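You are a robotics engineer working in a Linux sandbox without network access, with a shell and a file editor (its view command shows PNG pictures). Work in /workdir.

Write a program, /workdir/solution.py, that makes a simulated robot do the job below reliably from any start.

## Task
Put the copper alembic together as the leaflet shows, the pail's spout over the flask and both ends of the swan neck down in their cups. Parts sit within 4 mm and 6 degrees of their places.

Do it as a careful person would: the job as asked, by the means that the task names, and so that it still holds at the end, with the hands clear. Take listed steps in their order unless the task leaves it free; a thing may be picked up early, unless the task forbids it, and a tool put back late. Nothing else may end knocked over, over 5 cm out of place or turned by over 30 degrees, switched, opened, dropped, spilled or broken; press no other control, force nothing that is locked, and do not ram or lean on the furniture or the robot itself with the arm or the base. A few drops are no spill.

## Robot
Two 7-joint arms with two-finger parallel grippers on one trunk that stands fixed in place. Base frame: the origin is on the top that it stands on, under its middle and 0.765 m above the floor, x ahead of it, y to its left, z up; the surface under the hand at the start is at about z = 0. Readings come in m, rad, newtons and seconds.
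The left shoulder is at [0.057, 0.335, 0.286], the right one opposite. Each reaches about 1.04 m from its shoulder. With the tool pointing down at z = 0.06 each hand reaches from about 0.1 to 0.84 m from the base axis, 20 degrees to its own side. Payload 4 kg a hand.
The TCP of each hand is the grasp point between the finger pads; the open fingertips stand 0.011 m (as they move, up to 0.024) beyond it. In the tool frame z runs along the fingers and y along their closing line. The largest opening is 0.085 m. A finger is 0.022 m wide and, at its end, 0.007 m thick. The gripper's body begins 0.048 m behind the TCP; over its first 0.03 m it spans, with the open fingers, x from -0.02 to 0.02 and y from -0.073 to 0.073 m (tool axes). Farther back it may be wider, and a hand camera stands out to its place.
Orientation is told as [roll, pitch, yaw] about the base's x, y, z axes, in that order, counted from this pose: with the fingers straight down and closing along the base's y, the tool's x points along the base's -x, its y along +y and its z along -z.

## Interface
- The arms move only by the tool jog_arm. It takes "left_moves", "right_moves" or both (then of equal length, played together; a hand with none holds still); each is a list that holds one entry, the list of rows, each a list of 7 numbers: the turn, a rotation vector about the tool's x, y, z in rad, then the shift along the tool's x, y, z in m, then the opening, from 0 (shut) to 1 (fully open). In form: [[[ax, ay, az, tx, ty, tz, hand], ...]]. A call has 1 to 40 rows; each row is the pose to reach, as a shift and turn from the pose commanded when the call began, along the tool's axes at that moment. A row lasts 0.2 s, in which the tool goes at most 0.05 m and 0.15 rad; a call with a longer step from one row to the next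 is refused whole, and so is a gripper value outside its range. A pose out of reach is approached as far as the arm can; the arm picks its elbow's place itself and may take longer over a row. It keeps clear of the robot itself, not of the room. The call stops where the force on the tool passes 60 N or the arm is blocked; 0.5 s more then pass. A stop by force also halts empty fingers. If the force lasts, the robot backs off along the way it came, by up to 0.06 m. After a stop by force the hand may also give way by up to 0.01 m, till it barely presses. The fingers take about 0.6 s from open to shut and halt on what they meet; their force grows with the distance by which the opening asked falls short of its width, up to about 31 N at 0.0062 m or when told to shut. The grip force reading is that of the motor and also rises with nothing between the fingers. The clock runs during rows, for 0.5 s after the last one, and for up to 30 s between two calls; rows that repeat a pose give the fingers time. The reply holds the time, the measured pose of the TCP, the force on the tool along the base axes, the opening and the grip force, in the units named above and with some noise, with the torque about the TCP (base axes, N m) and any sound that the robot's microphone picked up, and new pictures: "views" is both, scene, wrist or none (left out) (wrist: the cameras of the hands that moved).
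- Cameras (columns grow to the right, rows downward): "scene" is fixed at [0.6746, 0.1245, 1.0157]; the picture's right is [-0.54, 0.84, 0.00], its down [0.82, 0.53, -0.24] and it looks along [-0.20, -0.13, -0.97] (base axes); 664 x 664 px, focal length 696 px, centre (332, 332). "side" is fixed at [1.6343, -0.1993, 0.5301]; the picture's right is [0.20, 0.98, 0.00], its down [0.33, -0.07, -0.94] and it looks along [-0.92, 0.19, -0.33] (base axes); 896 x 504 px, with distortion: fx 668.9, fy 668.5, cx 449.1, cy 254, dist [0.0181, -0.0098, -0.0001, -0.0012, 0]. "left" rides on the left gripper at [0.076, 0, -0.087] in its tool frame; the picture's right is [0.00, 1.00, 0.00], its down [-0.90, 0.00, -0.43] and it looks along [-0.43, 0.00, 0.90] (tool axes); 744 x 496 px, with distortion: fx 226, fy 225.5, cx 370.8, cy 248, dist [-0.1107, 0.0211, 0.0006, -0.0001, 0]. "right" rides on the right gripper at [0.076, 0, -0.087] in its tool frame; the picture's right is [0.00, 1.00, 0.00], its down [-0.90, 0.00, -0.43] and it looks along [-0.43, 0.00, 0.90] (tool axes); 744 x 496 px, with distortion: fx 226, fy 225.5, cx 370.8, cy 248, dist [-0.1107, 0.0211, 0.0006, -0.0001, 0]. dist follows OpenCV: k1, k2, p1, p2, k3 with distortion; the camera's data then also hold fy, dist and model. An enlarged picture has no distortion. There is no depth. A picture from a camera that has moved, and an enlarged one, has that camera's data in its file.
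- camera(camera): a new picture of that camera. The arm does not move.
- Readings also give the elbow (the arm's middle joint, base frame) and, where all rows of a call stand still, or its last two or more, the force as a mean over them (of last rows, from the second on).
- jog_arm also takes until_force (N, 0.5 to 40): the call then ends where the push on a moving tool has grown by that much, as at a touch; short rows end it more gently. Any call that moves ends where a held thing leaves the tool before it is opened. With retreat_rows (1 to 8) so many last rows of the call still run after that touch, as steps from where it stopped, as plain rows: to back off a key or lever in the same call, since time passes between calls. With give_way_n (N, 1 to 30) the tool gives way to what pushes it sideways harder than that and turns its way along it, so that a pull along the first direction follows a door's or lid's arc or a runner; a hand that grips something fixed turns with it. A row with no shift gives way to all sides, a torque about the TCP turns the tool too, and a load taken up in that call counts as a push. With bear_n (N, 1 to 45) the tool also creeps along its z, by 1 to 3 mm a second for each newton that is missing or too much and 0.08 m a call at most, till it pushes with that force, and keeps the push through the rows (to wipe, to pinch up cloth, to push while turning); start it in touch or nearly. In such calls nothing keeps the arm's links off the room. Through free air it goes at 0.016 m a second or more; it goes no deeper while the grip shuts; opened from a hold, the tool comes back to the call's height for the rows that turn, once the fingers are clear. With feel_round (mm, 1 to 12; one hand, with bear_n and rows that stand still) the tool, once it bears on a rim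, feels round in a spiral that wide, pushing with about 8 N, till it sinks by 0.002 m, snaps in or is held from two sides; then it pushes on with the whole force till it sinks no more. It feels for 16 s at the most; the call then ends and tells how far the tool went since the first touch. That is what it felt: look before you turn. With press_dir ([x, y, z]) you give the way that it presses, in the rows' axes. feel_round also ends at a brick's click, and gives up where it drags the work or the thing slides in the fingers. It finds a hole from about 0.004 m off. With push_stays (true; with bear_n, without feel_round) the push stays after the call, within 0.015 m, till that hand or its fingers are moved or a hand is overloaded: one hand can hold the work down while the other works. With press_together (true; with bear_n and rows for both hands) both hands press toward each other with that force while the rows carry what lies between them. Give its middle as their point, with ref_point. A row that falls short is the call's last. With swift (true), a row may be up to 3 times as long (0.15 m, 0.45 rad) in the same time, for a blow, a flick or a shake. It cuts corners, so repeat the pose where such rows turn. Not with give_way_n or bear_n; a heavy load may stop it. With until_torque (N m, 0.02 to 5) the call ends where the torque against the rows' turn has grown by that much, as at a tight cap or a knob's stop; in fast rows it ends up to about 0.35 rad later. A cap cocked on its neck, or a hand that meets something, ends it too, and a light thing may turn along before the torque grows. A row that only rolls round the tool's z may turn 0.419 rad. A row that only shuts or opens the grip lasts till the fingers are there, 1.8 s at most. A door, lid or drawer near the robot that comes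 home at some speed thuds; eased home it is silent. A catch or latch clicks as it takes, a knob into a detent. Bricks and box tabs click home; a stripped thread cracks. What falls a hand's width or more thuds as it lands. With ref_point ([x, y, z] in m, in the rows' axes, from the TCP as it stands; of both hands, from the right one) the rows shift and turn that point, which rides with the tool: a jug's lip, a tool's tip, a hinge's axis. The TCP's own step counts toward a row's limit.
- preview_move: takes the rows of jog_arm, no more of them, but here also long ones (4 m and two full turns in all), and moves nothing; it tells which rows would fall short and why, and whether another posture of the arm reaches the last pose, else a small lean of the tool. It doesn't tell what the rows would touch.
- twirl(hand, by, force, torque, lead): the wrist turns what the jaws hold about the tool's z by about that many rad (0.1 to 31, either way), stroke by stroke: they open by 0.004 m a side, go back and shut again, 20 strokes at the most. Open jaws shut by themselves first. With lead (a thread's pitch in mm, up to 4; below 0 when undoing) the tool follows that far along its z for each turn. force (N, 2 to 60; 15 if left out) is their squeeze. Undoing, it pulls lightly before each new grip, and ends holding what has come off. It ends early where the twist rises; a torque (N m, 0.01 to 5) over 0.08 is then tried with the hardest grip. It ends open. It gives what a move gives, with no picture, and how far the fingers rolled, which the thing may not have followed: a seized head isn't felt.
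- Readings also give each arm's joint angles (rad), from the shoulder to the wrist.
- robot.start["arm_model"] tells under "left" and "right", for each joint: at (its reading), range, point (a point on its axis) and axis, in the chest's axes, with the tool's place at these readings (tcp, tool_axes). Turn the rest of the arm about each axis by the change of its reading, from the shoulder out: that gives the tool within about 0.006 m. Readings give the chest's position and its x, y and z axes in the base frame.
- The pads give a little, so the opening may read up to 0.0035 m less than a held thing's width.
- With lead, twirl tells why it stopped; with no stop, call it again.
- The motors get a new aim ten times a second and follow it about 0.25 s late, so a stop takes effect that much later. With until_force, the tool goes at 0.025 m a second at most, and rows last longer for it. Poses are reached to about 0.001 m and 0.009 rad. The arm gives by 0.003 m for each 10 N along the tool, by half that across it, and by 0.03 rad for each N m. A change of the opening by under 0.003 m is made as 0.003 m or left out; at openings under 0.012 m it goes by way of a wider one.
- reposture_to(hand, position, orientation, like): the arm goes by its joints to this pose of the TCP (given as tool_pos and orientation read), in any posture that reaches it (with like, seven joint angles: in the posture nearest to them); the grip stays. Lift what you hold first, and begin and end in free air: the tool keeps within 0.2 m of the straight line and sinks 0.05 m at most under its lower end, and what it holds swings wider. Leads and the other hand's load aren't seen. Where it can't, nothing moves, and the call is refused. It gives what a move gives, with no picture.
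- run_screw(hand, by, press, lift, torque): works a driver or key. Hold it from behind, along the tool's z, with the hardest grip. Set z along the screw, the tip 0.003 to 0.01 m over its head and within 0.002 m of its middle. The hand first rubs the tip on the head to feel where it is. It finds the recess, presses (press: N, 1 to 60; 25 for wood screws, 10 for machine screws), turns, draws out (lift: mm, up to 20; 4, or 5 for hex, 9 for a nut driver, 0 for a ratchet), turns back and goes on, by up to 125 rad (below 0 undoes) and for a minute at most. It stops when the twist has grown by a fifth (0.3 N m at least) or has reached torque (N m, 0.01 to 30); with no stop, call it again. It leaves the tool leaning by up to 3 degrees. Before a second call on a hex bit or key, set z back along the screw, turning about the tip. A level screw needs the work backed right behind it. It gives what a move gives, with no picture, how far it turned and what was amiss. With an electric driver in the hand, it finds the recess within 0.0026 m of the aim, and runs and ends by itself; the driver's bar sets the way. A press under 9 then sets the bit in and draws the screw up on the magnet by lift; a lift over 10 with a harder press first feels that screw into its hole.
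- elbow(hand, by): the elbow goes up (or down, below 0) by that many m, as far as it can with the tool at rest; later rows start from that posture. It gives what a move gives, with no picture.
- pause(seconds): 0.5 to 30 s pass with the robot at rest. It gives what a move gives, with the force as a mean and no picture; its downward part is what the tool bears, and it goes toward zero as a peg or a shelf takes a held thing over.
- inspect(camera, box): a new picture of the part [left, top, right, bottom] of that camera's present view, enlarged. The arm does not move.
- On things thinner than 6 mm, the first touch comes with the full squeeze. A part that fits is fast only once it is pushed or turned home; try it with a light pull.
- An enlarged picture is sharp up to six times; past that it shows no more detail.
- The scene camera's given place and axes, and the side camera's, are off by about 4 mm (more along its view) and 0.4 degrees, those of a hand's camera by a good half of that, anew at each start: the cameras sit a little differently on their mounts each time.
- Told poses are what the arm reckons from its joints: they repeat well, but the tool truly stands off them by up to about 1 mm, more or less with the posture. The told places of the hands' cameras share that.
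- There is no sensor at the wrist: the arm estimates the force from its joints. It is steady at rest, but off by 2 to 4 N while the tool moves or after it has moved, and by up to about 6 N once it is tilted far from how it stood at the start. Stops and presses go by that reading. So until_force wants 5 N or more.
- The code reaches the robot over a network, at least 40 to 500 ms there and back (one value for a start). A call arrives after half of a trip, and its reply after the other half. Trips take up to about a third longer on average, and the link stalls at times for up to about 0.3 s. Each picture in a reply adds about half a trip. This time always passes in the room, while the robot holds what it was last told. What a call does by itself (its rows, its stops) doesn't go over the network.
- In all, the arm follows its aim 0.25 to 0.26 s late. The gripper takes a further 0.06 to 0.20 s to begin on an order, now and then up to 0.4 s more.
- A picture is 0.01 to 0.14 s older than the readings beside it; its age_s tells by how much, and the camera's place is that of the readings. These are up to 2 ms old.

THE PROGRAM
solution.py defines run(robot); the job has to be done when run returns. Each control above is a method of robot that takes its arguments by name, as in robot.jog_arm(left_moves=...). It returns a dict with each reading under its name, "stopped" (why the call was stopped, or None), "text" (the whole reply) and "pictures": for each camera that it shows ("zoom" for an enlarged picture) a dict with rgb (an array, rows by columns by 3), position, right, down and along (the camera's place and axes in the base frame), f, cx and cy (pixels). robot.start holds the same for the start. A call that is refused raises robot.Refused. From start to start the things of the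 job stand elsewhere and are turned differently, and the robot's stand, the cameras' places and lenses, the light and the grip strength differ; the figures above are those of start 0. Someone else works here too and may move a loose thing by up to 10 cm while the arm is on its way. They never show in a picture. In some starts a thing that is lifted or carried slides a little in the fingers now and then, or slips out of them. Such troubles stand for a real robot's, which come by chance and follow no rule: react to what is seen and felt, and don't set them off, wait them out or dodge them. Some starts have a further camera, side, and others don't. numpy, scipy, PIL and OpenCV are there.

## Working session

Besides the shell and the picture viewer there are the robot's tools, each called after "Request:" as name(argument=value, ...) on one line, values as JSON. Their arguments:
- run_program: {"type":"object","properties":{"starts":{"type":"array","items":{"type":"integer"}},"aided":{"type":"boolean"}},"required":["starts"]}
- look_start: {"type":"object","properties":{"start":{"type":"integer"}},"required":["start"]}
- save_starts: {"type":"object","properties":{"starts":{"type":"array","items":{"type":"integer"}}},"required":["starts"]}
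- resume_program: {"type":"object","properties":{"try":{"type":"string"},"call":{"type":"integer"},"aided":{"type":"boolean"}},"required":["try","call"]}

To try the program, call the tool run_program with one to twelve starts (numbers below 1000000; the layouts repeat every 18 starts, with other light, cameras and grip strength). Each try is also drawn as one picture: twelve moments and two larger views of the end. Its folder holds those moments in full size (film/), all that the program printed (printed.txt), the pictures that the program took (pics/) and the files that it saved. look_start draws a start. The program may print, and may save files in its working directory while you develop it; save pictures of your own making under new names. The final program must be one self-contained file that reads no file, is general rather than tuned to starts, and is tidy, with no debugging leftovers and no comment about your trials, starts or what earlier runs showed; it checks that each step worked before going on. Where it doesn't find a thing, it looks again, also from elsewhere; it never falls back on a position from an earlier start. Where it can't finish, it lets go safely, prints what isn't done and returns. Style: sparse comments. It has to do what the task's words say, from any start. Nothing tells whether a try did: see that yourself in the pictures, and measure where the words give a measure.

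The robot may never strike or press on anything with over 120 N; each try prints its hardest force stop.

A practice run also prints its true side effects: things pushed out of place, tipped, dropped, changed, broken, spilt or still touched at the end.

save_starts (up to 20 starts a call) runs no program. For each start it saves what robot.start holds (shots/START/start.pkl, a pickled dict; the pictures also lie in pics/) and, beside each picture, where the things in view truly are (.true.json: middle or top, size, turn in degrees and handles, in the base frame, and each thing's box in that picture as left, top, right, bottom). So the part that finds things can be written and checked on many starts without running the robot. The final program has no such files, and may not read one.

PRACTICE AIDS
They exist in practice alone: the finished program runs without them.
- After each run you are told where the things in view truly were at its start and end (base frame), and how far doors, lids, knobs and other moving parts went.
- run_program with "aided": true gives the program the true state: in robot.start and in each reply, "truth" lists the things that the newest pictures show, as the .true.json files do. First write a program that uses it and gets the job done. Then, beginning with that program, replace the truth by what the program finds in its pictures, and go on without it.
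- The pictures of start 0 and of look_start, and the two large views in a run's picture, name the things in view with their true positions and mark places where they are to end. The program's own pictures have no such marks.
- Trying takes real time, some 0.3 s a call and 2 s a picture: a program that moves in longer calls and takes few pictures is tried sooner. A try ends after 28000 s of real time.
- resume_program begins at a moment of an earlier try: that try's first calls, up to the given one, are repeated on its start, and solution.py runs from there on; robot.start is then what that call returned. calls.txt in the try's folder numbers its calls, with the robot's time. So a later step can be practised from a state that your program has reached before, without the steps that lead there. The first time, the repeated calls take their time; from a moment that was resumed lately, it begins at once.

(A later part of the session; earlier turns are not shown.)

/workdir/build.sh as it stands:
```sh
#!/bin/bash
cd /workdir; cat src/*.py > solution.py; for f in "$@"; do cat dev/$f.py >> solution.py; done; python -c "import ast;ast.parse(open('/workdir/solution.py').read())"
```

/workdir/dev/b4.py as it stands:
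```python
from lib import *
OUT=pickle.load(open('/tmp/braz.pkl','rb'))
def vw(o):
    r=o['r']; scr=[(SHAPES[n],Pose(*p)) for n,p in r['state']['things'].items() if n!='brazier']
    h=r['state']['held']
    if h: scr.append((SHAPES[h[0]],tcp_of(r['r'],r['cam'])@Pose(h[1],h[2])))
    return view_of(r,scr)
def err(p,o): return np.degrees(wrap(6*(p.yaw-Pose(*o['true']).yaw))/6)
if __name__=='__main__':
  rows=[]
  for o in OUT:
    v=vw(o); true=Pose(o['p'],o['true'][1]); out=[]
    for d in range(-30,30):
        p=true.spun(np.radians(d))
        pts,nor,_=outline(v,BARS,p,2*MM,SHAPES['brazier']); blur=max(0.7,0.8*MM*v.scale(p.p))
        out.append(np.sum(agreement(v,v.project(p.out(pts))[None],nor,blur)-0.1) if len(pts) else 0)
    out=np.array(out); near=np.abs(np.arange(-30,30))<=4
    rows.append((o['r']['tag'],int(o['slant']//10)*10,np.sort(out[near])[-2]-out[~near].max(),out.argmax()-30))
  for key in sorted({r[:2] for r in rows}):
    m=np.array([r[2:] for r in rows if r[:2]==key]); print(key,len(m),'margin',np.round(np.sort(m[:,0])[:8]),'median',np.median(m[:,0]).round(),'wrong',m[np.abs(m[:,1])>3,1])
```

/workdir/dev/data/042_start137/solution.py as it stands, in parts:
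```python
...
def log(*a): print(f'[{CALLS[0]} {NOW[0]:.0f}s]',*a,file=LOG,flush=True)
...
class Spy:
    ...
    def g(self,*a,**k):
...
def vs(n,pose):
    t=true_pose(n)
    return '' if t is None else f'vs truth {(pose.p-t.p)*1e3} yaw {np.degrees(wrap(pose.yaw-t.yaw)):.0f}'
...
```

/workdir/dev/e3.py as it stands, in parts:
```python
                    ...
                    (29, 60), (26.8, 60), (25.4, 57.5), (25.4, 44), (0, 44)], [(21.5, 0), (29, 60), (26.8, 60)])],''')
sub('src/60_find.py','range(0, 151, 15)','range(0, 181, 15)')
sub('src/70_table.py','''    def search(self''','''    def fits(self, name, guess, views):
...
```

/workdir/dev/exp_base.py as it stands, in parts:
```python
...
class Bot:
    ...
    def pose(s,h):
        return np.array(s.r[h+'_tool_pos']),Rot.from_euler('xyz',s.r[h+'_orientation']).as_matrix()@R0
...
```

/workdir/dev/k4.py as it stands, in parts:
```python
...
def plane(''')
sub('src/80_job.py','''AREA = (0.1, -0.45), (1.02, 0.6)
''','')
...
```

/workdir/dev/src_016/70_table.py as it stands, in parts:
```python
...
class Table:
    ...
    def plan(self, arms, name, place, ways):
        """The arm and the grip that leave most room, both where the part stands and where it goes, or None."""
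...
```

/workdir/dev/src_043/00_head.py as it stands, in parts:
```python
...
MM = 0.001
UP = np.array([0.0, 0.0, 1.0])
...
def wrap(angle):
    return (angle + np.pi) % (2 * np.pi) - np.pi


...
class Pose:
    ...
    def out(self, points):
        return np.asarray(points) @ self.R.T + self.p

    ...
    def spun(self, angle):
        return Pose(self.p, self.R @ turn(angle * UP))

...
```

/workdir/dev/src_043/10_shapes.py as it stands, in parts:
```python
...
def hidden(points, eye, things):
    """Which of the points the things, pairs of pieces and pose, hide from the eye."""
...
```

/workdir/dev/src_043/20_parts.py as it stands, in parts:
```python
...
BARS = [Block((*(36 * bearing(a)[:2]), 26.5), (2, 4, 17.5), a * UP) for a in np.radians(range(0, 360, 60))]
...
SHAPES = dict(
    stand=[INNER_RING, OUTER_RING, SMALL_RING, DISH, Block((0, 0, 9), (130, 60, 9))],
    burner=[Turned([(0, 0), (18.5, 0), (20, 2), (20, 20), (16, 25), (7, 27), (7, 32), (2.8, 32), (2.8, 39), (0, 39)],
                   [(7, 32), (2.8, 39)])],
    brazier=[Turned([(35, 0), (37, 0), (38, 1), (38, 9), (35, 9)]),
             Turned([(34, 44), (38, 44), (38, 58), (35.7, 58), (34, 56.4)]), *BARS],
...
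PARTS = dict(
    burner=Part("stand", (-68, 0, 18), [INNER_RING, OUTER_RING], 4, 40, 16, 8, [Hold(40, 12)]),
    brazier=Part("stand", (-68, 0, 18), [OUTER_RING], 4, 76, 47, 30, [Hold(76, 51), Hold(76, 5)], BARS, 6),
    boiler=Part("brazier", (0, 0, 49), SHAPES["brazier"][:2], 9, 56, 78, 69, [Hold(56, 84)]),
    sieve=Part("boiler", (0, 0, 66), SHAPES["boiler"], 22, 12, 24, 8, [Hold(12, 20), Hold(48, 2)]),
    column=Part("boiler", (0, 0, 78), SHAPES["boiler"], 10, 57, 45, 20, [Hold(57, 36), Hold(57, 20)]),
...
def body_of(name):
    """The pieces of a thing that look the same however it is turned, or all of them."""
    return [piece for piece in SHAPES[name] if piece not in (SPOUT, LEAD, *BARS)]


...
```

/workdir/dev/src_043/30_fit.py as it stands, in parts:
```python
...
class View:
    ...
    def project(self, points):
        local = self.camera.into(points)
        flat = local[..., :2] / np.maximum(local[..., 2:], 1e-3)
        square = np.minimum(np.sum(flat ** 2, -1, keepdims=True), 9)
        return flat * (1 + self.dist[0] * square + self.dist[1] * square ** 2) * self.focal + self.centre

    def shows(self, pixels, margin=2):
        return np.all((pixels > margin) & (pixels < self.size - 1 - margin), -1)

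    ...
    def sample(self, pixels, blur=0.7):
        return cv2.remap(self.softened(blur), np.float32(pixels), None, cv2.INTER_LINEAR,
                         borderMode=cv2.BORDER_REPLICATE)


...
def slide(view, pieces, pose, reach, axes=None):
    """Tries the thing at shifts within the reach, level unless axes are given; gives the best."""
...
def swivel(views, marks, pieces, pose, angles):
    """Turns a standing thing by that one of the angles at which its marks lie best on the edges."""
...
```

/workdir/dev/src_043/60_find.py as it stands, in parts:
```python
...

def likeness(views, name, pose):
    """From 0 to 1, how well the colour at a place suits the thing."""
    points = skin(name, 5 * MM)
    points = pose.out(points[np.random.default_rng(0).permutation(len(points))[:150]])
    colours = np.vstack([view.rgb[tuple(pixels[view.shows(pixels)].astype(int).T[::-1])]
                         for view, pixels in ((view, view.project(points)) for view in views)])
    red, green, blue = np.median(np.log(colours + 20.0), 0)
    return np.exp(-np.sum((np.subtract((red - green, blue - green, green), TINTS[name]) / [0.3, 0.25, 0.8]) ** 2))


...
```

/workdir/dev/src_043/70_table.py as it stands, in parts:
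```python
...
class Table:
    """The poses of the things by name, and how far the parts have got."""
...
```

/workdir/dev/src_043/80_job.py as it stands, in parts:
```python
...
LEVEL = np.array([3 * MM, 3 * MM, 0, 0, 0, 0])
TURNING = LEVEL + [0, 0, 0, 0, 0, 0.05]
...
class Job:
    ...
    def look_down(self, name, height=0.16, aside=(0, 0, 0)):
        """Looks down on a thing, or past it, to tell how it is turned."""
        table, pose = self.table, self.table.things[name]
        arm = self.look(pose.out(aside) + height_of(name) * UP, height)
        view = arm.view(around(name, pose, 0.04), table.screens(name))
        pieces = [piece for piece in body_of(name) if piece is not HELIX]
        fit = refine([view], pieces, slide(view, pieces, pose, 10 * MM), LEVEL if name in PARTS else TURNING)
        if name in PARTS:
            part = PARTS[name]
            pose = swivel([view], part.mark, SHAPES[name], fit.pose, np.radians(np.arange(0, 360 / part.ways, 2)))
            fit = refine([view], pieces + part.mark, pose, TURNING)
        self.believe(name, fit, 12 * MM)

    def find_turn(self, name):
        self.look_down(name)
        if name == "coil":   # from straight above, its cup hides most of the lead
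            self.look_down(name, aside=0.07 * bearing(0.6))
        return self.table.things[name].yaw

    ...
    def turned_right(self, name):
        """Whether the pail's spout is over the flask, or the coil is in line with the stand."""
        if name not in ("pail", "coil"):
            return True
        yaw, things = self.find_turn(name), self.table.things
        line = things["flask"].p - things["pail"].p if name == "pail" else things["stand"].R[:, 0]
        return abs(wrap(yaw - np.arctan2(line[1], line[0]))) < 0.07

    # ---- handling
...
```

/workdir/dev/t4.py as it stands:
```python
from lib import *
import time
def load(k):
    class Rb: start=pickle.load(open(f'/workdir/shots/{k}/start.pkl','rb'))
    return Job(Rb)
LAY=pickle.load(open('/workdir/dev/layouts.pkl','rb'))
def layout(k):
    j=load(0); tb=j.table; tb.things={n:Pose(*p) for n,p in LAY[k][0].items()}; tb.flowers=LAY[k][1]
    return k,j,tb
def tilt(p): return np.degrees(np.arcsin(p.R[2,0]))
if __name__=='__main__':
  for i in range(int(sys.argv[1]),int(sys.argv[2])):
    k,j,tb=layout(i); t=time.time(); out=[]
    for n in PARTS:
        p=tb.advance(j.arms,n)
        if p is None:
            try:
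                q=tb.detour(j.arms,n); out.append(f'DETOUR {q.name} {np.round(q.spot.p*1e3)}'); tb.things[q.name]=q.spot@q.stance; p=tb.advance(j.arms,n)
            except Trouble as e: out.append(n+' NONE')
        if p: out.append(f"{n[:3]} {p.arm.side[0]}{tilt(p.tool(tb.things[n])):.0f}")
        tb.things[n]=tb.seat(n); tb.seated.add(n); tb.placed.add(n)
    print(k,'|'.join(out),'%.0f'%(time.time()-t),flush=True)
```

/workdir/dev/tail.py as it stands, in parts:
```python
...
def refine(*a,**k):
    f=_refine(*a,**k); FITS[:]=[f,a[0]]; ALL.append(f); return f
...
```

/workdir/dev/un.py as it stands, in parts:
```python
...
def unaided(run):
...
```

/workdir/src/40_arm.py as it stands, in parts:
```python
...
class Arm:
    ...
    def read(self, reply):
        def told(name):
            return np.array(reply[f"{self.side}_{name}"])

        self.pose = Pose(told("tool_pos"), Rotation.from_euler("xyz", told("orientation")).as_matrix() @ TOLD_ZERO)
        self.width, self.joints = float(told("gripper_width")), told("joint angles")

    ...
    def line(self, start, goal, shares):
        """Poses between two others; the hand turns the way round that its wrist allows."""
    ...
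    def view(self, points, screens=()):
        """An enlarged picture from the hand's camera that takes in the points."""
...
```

```bash
cd /workdir/dev; sed -n 1,146p ../src/10_shapes.py | grep -n "def hidden" -A22; cat > b5.py <<'EOF'
from b4 import *
def turn_of_bars(view,pose,mode=0,sig=0.06):
    angles,heights=(x.ravel() for x in np.meshgrid(np.radians(range(360)),np.arange(12,42,3)*MM))
    ring=36*MM*np.c_[np.cos(angles),np.sin(angles),0*angles]+pose.p
    wall=ring+np.outer(heights,UP)
    shown=view.shows(view.project(wall))&~hidden(wall,view.camera.p,view.screens+[(body_of('brazier'),pose)])
    a,b=(np.log(view.sample(view.project(x)[None])[0]) for x in (wall[shown],ring+58*MM*UP))
    d=a-np.median(b,0)
    chroma=np.linalg.norm(d-d.mean(1,keepdims=True),axis=1); light=d.mean(1)
    if mode==0: gap=np.minimum(chroma,sig)
    if mode==1: gap=np.minimum(chroma+0.3*np.maximum(light,0),sig)
    if mode==2: gap=np.minimum(np.linalg.norm(d,axis=1),4*sig)
    if mode==3: gap=a[:,0]-a[:,2]
    if mode==4: gap=a[:,0]
    if mode==5: gap=1.3*a[:,0]-a[:,2]
    if mode==6: gap=1.3*a[:,0]-a[:,2]; gap=1.0*(gap>np.percentile(gap,30))
    if mode==7: gap=a[:,0]-a[:,2]; gap=1.0*(gap>np.percentile(gap,30))
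    if mode==8: gap=a[:,0]; gap=1.0*(gap>np.percentile(gap,30))
    z=np.mean((gap.mean()-gap)*np.exp(6j*angles[shown]))/gap.std()
    return Pose(pose.p).spun(np.angle(z)/6),abs(z)
if __name__=='__main__':
  V=[vw(o) for o in OUT]
  for mode in range(9):
    rows=[]
    for o,v in zip(OUT,V):
        p,q=turn_of_bars(v,Pose(o['p']),mode); rows.append((o['r']['tag'],err(p,o),q))
    print(mode,' | '.join(f"{t[:4]} rms {np.sqrt(np.mean(m[:,0]**2)):.1f} max {np.abs(m[:,0]).max():.1f} q {m[:,1].min():.2f}" for t in sorted({r[0] for r in rows}) for m in [np.array([r[1:] for r in rows if r[0]==t])]))
EOF
OMP_NUM_THREADS=1 python b5.py
```

```text
137:def hidden(points, eye, things):
138-    """Which of the points the things, pairs of pieces and pose, hide from the eye."""
139-    result = np.zeros(len(points), bool)
140-    for pieces, pose in things:
141-        local, local_eye = pose.into(points), pose.into(eye)
142-        for piece in pieces:
143-            result[~result] = piece.hides(local[~result], local_eye)
144-    return result
145-
146-
0 exam rms 18.2 max 30.0 q 0.01 | put  rms 14.6 max 29.9 q 0.03 | sits rms 18.5 max 29.9 q 0.02 | take rms 14.6 max 29.9 q 0.01
1 exam rms 16.9 max 30.0 q 0.05 | put  rms 14.6 max 30.0 q 0.03 | sits rms 18.5 max 29.9 q 0.00 | take rms 13.9 max 29.8 q 0.01
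2 exam rms 16.0 max 30.0 q 0.02 | put  rms 27.1 max 29.7 q 0.08 | sits rms 26.0 max 30.0 q 0.01 | take rms 16.9 max 30.0 q 0.01
3 exam rms 4.0 max 13.1 q 0.04 | put  rms 3.1 max 6.7 q 0.13 | sits rms 2.0 max 5.2 q 0.03 | take rms 7.8 max 29.7 q 0.01
4 exam rms 0.8 max 2.0 q 0.12 | put  rms 1.6 max 3.8 q 0.21 | sits rms 0.8 max 1.9 q 0.18 | take rms 0.7 max 2.1 q 0.13
5 exam rms 1.8 max 7.0 q 0.11 | put  rms 2.5 max 5.6 q 0.15 | sits rms 1.4 max 3.7 q 0.12 | take rms 2.0 max 7.4 q 0.07
6 exam rms 4.5 max 20.8 q 0.00 | put  rms 5.3 max 28.6 q 0.01 | sits rms 6.4 max 27.6 q 0.03 | take rms 3.1 max 14.1 q 0.03
7 exam rms 11.5 max 29.9 q 0.00 | put  rms 8.2 max 28.9 q 0.01 | sits rms 10.7 max 28.5 q 0.02 | take rms 8.4 max 28.2 q 0.01
8 exam rms 7.6 max 29.0 q 0.02 | put  rms 1.4 max 2.7 q 0.28 | sits rms 1.3 max 2.7 q 0.18 | take rms 4.6 max 25.1 q 0.02
```

```bash
cd /workdir; python - <<'EOF'
def sub(f,a,b):
    s=open(f).read(); assert s.count(a)==1,(f,a,s.count(a)); open(f,'w').write(s.replace(a,b))
sub('src/60_find.py','''def likeness(views, name, pose):''','''def along_bars(view, pose):
    """Turns the standing brazier so that its bars lie where its wall is darkest. Their two edges look alike."""
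    angles, heights = (x.ravel() for x in np.meshgrid(np.radians(range(360)), range(12, 42, 3)))
    wall = pose.out(np.c_[36 * np.cos(angles), 36 * np.sin(angles), heights] * MM)
    shown = view.shows(view.project(wall)) & ~hidden(wall, view.camera.p, view.screens + [(body_of("brazier"), pose)])
    red = np.log(view.sample(view.project(wall[shown])[None])[0, :, 0])
    return pose.spun(np.angle((red.mean() - red) @ np.exp(1j * len(BARS) * angles[shown])) / len(BARS))


def likeness(views, name, pose):''')
sub('src/80_job.py','''            part = PARTS[name]
            pose = swivel([view], part.mark, SHAPES[name], fit.pose, np.radians(np.arange(0, 360 / part.ways, 2)))
            fit = refine([view], pieces + part.mark, pose, TURNING)
''','''            mark = PARTS[name].mark
            pose = (along_bars(view, fit.pose) if mark is BARS
                    else swivel([view], mark, SHAPES[name], fit.pose, np.radians(range(0, 360, 2))))
            fit = refine([view], pieces + mark, pose, TURNING)
''')
sub('src/80_job.py','''        """Whether the pail's spout is over the flask, or the coil is in line with the stand."""
        if name not in ("pail", "coil"):
            return True
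        yaw, things = self.find_turn(name), self.table.things
''','''        """Whether the pail's spout is over the flask, or the brazier or the coil is in line with the stand."""
        if name not in ("brazier", "pail", "coil"):
            return True
        yaw, things, ways = self.find_turn(name), self.table.things, PARTS[name].ways
''')
sub('src/80_job.py','''        return abs(wrap(yaw - np.arctan2(line[1], line[0]))) < 0.07
''','''        return abs(wrap(ways * (yaw - np.arctan2(line[1], line[0])))) / ways < 0.07
''')
EOF
cd dev; cat > b6.py <<'EOF'
from b4 import *
rows=[]; rng=np.random.default_rng(1)
for o in OUT:
    v=vw(o); p=along_bars(v,Pose(o['p']).spun(rng.uniform(0,6))); f=refine([v],SHAPES['brazier'],p,TURNING)
    rows.append((o['r']['tag'],err(p,o),err(f.pose,o),f.evidence))
for t in sorted({r[0] for r in rows}):
    m=np.array([r[1:] for r in rows if r[0]==t]); print(t,len(m),'raw max',np.abs(m[:,0]).max().round(1),'refined rms',np.sqrt(np.mean(m[:,1]**2)).round(2),'max',np.abs(m[:,1]).max().round(1),'evidence',np.sort(m[:,2])[:8].round(2))
from un import *
view,C=unaided('043_start152'); k,j,tb=layout(8)
for c,p in ((246,(829,-36,8)),(299,(831,-70,8)),(324,(831.9,-70.9,8)),(345,(547.9,-104.2,18))):
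    v=view(c,0); b=body_of('brazier'); f=refine([v],b,slide(v,b,Pose(np.array(p)*MM),10*MM),LEVEL); g=refine([v],SHAPES['brazier'],along_bars(v,f.pose),TURNING)
    print(c,np.round(f.pose.p*1e3,1),round(f.evidence,2),np.round(g.pose.p*1e3,1),np.degrees(g.pose.yaw).round(1)%60,round(g.evidence,2))
EOF
OMP_NUM_THREADS=1 python b6.py; cat pailturn.py twist.py
```

```text
examine brazier 43 raw max 2.0 refined rms 0.44 max 1.2 evidence [0.83 0.84 0.84 0.88 0.89 0.9  0.94 0.94]
put boiler 40 raw max 3.8 refined rms 1.12 max 2.7 evidence [0.75 0.8  0.84 0.84 0.84 0.86 0.86 0.88]
sits brazier 47 raw max 1.9 refined rms 0.51 max 1.4 evidence [0.82 0.83 0.87 0.87 0.87 0.87 0.88 0.9 ]
take brazier 92 raw max 2.1 refined rms 0.46 max 1.2 evidence [0.77 0.79 0.8  0.82 0.84 0.84 0.84 0.85]
246 [827.1 -35.3   8. ] 0.66 [827.2 -35.5   8. ] 14.3 0.56
299 [828.9 -69.3   8. ] 0.64 [828.9 -69.2   8. ] 15.1 0.59
324 [831.9 -70.9   8. ] 1.13 [831.9 -70.9   8. ] 14.7 0.97
345 [ 547.9 -104.2   18. ] 1.09 [ 547.9 -104.2   18. ] 27.9 0.87

_take2=Job.take; TWISTED=set()
def take2(self,plan):
    _take2(self,plan)
    if plan.name=='pail' and plan.name not in TWISTED and not plan.spot:
        TWISTED.add(plan.name)
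        k=int(abs(self.table.things['stand'].p[0])*1e6)
        a=[7,-8,6,-6][k%4]
        plan.held=plan.held.spun(np.radians(a)); log('TWIST',plan.name,a)
Job.take=take2
_tr=Job.turned_right
def tr(self,name):
    r=_tr(self,name)
    if name in('pail','coil'): log('TURNED',name,r,vs(name,self.table.things[name]))
    if name=='pail' and 'coil' not in self.table.placed and 'late' not in TWISTED: return True
    if name=='pail': TWISTED.add('late')
    return r
Job.turned_right=tr

_take2=Job.take; TWISTED=set()
def take2(self,plan):
    _take2(self,plan)
    if plan.name in ('coil','pail') and plan.name not in TWISTED and not plan.spot:
        TWISTED.add(plan.name)
        k=int(abs(self.table.things['stand'].p[0])*1e6)
        a=[7,-8,14,-20,150,-90][k%6] if plan.name=='coil' else 0
        plan.held=plan.held.spun(np.radians(a)); log('TWIST',plan.name,a)
Job.take=take2
```

```bash
cd /workdir/dev; cat > b7.py <<'EOF'
from un import *
view,C=unaided('043_start152')
for c,p in ((246,(829,-36,8)),(299,(831,-70,8))):
    v=view(c,1); b=body_of('brazier'); f=refine([v],b,slide(v,b,Pose(np.array(p)*MM),10*MM),LEVEL); g=refine([v],SHAPES['brazier'],along_bars(v,f.pose),TURNING)
    print(c,np.round(f.pose.p*1e3,1),round(f.evidence,2),np.round(g.pose.p*1e3,1),np.degrees(g.pose.yaw).round(1)%60,round(g.evidence,2))
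EOF
OMP_NUM_THREADS=1 python b7.py
cat > brazturn.py <<'EOF'

_take2=Job.take; TWISTED=set()
def take2(self,plan):
    _take2(self,plan)
    if plan.name=='brazier' and plan.name not in TWISTED and not plan.spot:
        TWISTED.add(plan.name)
        k=int(abs(self.table.things['stand'].p[0])*1e6)
        a=[13,-13,25,-7][k%4]
        plan.held=plan.held.spun(np.radians(a)); log('TWIST',plan.name,a)
Job.take=take2
_tr=Job.turned_right
def tr(self,name):
    r=_tr(self,name)
    if name=='brazier': log('TURNED',name,r,vs(name,self.table.things[name]))
    return r
Job.turned_right=tr
Table.remaining=lambda self:[n for n in list(PARTS)[:3] if n not in self.seated]
EOF
cd ..; ./build.sh tail brazturn
```

```text
246 [828.2 -35.3   8. ] 1.25 [828.2 -35.3   8. ] 14.0 1.09
299 [829.8 -68.6   8. ] 1.3 [829.8 -68.7   8. ] 15.6 1.07
```

Request:
run_program(starts=[152,146,149], aided=true)

```text
start 152: the program ran to its end; ended at 498 s after 211 calls; force stops 0; side effects: none; picture: runs/044_start152/film.png
truly, at the start (base frame, m): alembic stand middle [0.503, -0.052, 0.049], turned 131.0 degrees; spirit burner middle [0.649, -0.023, 0.02], turned 142.0 degrees; onion helmet middle [0.687, -0.161, 0.042], turned 134.0 degrees; iron brazier ring middle [0.831, -0.036, 0.037], turned 134.0 degrees; lavender column middle [0.748, -0.248, 0.038], turned 134.0 degrees; copper boiler middle [0.83, -0.176, 0.052], turned 134.0 degrees; swan neck middle [0.336, 0.139, 0.075], turned 134.0 degrees; brass sieve middle [0.748, -0.078, 0.023], turned 55.0 degrees; cooling coil middle [0.466, 0.216, 0.061], turned 137.0 degrees; cooling pail middle [0.405, 0.359, 0.046], turned 178.0 degrees; blue glass flask middle [0.317, 0.256, 0.036], turned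 -29.0 degrees; flower bunch middle [0.641, -0.456, 0.254], turned 45.0 degrees; alembic leaflet middle [0.306, -0.209, 0.133], turned 125.0 degrees; alembic part tray middle [0.405, 0.248, 0.043], turned 134.0 degrees; flower jug middle [0.668, -0.458, 0.101], turned -5.0 degrees; alembic part tray middle [0.804, -0.145, 0.007], turned 134.0 degrees
truly, at the end (base frame, m): alembic stand middle [0.503, -0.052, 0.049], turned 131.0 degrees; spirit burner middle [0.548, -0.103, 0.038], turned 138.0 degrees; onion helmet middle [0.687, -0.161, 0.042], turned 134.0 degrees; iron brazier ring middle [0.548, -0.102, 0.047], turned 131.0 degrees; lavender column middle [0.748, -0.248, 0.038], turned 134.0 degrees; copper boiler middle [0.548, -0.101, 0.111], turned 145.0 degrees; swan neck middle [0.336, 0.139, 0.075], turned 134.0 degrees; brass sieve middle [0.748, -0.078, 0.023], turned 55.0 degrees; cooling coil middle [0.466, 0.216, 0.061], turned 137.0 degrees; cooling pail middle [0.405, 0.359, 0.046], turned 178.0 degrees; blue glass flask middle [0.317, 0.256, 0.036], turned -29.0 degrees; alembic leaflet middle [0.306, -0.209, 0.133], turned 125.0 degrees; alembic part tray middle [0.405, 0.248, 0.043], turned 134.0 degrees; flower bunch middle [0.641, -0.456, 0.254], turned 45.0 degrees
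truly, parts that move: giftbox right inner wall turns from 90 (shut) to 0 (open) degrees: 0 at the start, 0 to 0 on the way, 0 at the end
Setback: the brazier does not sit right.
The alembic is put together.

start 146: the program ran to its end; ended at 621 s after 261 calls; force stops 0; side effects: none; picture: runs/044_start146/film.png
truly, at the start (base frame, m): alembic stand middle [0.44, -0.042, 0.049], turned 135.0 degrees; spirit burner middle [0.749, -0.055, 0.028], turned -175.0 degrees; onion helmet middle [0.623, -0.156, 0.042], turned 133.0 degrees; iron brazier ring middle [0.707, 0.053, 0.029], turned -149.0 degrees; lavender column middle [0.682, -0.244, 0.038], turned 133.0 degrees; copper boiler middle [0.765, -0.174, 0.052], turned 133.0 degrees; swan neck middle [0.276, 0.139, 0.075], turned 134.0 degrees; brass sieve middle [0.591, -0.039, 0.015], turned 126.0 degrees; cooling coil middle [0.283, 0.308, 0.061], turned -32.0 degrees; cooling pail middle [0.454, 0.257, 0.046], turned 147.0 degrees; blue glass flask middle [0.358, 0.218, 0.036], turned 154.0 degrees; alembic part tray middle [0.345, 0.247, 0.043], turned 134.0 degrees; alembic leaflet middle [0.271, -0.212, 0.133], turned 139.0 degrees; flower bunch middle [0.57, -0.456, 0.254], turned 45.0 degrees; flower jug middle [0.598, -0.458, 0.101], turned -5.0 degrees
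truly, at the end (base frame, m): alembic stand middle [0.44, -0.042, 0.049], turned 135.0 degrees; spirit burner middle [0.487, -0.09, 0.038], turned -175.0 degrees; onion helmet middle [0.623, -0.156, 0.042], turned 133.0 degrees; iron brazier ring middle [0.488, -0.09, 0.047], turned -165.0 degrees; lavender column middle [0.682, -0.244, 0.038], turned 133.0 degrees; copper boiler middle [0.488, -0.09, 0.111], turned 148.0 degrees; swan neck middle [0.276, 0.139, 0.075], turned 134.0 degrees; brass sieve middle [0.591, -0.039, 0.015], turned 126.0 degrees; cooling coil middle [0.283, 0.308, 0.061], turned -32.0 degrees; cooling pail middle [0.454, 0.257, 0.046], turned 147.0 degrees; blue glass flask middle [0.358, 0.218, 0.036], turned 154.0 degrees; alembic leaflet middle [0.271, -0.212, 0.133], turned 139.0 degrees; flower bunch middle [0.57, -0.456, 0.254], turned 45.0 degrees; alembic part tray middle [0.345, 0.247, 0.043], turned 134.0 degrees
Setback: the brazier does not sit right.
The alembic is put together.

start 149: the program ran to its end; ended at 488 s after 190 calls; force stops 0; side effects: none; picture: runs/044_start149/film.png
truly, at the start (base frame, m): alembic stand middle [0.511, -0.04, 0.049], turned 135.0 degrees; spirit burner middle [0.711, 0.032, 0.02], turned 54.0 degrees; onion helmet middle [0.678, -0.163, 0.042], turned 134.0 degrees; iron brazier ring middle [0.823, -0.039, 0.037], turned 134.0 degrees; lavender column middle [0.759, -0.257, 0.038], turned 64.0 degrees; copper boiler middle [0.821, -0.179, 0.052], turned 134.0 degrees; swan neck middle [0.345, 0.141, 0.075], turned 134.0 degrees; brass sieve middle [0.767, 0.089, 0.015], turned 171.0 degrees; cooling coil middle [0.335, 0.228, 0.061], turned -149.0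 degrees; cooling pail middle [0.459, 0.293, 0.046], turned -57.0 degrees; blue glass flask middle [0.364, 0.323, 0.036], turned -104.0 degrees; alembic leaflet middle [0.358, -0.21, 0.133], turned 127.0 degrees; alembic part tray middle [0.414, 0.249, 0.043], turned 134.0 degrees; flower bunch middle [0.641, -0.456, 0.254], turned 45.0 degrees; flower jug middle [0.668, -0.458, 0.101], turned -5.0 degrees
truly, at the end (base frame, m): alembic stand middle [0.511, -0.04, 0.049], turned 135.0 degrees; spirit burner middle [0.559, -0.088, 0.038], turned 54.0 degrees; onion helmet middle [0.678, -0.163, 0.042], turned 134.0 degrees; iron brazier ring middle [0.559, -0.088, 0.047], turned -165.0 degrees; lavender column middle [0.759, -0.257, 0.038], turned 64.0 degrees; copper boiler middle [0.559, -0.087, 0.111], turned 149.0 degrees; swan neck middle [0.345, 0.141, 0.075], turned 134.0 degrees; brass sieve middle [0.767, 0.089, 0.015], turned 171.0 degrees; cooling coil middle [0.335, 0.228, 0.061], turned -149.0 degrees; cooling pail middle [0.459, 0.293, 0.046], turned -57.0 degrees; blue glass flask middle [0.364, 0.323, 0.036], turned -104.0 degrees; alembic leaflet middle [0.358, -0.21, 0.133], turned 127.0 degrees; alembic part tray middle [0.414, 0.249, 0.043], turned 134.0 degrees; flower bunch middle [0.641, -0.456, 0.254], turned 45.0 degrees
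Setback: the brazier does not sit right.
The alembic is put together.
```

```bash
cd /workdir; ./build.sh; md5sum solution.py; python - <<'EOF'
import cv2,numpy as np
R=['018_start44','019_start54','020_start56','029_start71','031_start81','032_start82']
ims=[]
for r in R:
    im=cv2.imread(f'/workdir/runs/{r}/film.png')[600:1000,120:520].copy(); im=cv2.resize(im,None,fx=1.25,fy=1.25,interpolation=cv2.INTER_CUBIC); cv2.putText(im,r,(5,490),0,0.7,(0,255,0),2); ims.append(im)
cv2.imwrite('/workdir/view/s1.png',np.vstack([np.hstack(ims[:3]),np.hstack(ims[3:])]))
EOF
grep -h "MOVED\|DROP" runs/031_start81/log.txt runs/029_start71/log.txt runs/019_start54/log.txt | cut -c1-150
```

```text
b3eb1353001373dad589b7af129e0421  solution.py
[134 297s] DROP boiler row 7 of 17 tcp [ 658. -194.  183.]
[290 718s] DROP sieve row 10 of 14 tcp [ 591. -119.  164.]
[433 1038s] DROP column row 7 of 16 tcp [614.  18. 141.]
[72 206s] DROP burner row 10 of 20 tcp [ 722. -110.  146.]
[190 506s] DROP brazier row 15 of 27 tcp [ 507. -110.  132.]
[192 511s]    MOVED iron brazier ring [0.387, 0.908, -0.727] 12.0 -> [0.228, 0.875, -0.727] 12.0 90
[193 512s]    MOVED iron brazier ring [0.228, 0.875, -0.727] 12.0 -> [0.097, 0.848, -0.727] -168.0 90
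[194 514s]    MOVED iron brazier ring [0.097, 0.848, -0.727] -168.0 -> [0.076, 0.843, -0.728] -169.0 90
[60 171s] DROP burner row 10 of 33 tcp [ 766. -119.  149.]
[295 949s] DROP brazier row 11 of 21 tcp [494. -72. 136.]
[330 1049s] DROP boiler row 9 of 29 tcp [ 680. -169.  182.]
[395 1225s]    MOVED brass sieve [0.702, 0.076, 0.015] -84.0 -> [0.702, 0.073, 0.015] -84.0 0
[396 1230s] DROP sieve row 17 of 29 tcp [526. -28. 217.]
[453 1390s] DROP column row 11 of 21 tcp [ 566. -174.  196.]
[600 1938s]    MOVED flower bunch [0.57, -0.456, 0.254] 45.0 -> [0.576, -0.458, 0.254] 24.0 0
[829 2770s]    MOVED cooling pail [0.417, 0.312, 0.046] 152.0 -> [0.439, -0.102, 0.196] 151.0 3
[831 2773s]    MOVED cooling pail [0.439, -0.102, 0.196] 151.0 -> [0.491, -0.071, 0.2] 151.0 0
[840 2785s]    MOVED cooling pail [0.491, -0.071, 0.2] 145.0 -> [0.492, -0.071, 0.218] 145.0 2
[841 2788s]    MOVED cooling pail [0.492, -0.071, 0.218] 145.0 -> [0.44, -0.1, 0.258] 145.0 2
[843 2791s]    MOVED cooling pail [0.44, -0.1, 0.258] 145.0 -> [0.491, -0.071, 0.218] 145.0 1
[844 2792s]    MOVED cooling pail [0.491, -0.071, 0.218] 145.0 -> [0.491, -0.071, 0.202] 145.0 1
[852 2803s]    MOVED cooling pail [0.49, -0.072, 0.2] 145.0 -> [0.491, -0.071, 0.218] 145.0 1
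[854 2812s]    MOVED cooling pail [0.491, -0.071, 0.218] 145.0 -> [0.417, 0.313, 0.119] 146.0 3
[855 2817s]    MOVED cooling pail [0.417, 0.313, 0.119] 146.0 -> [0.417, 0.314, 0.067] 146.0 3
[856 2818s]    MOVED cooling pail [0.417, 0.314, 0.067] 146.0 -> [0.412, 0.311, 0.046] 148.0 0
```

View /workdir/view/s1.png

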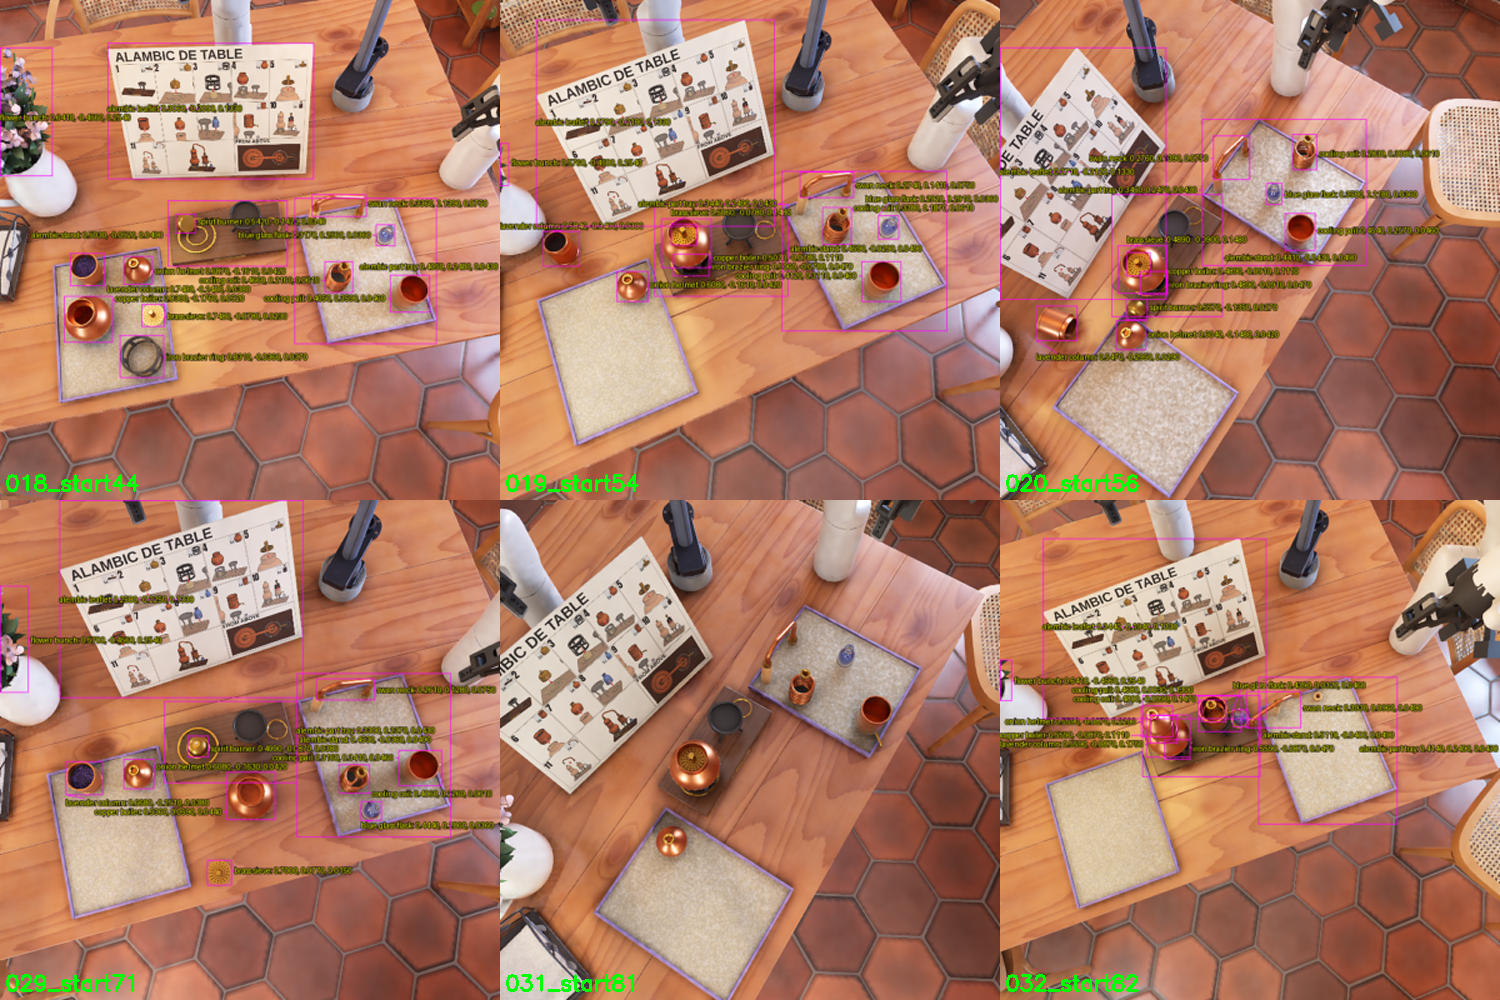

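```bash
cd /workdir; md5sum solution.py; cat src/*.py | md5sum; grep -c "development only" solution.py; ls runs shots | grep -oE "[0-9]+$" | sort -n | uniq | tail -8 | tr '\n' ' '; ls runs | grep -E "start(136|154)$"; awk 'length>120' solution.py | wc -l; python -m pyflakes solution.py 2>&1 | head
```

```text
b3eb1353001373dad589b7af129e0421  solution.py
b3eb1353001373dad589b7af129e0421  -
0
148 149 150 151 152 153 154 155 038_start136
038_start154
0
python3.13: No module named pyflakes
```

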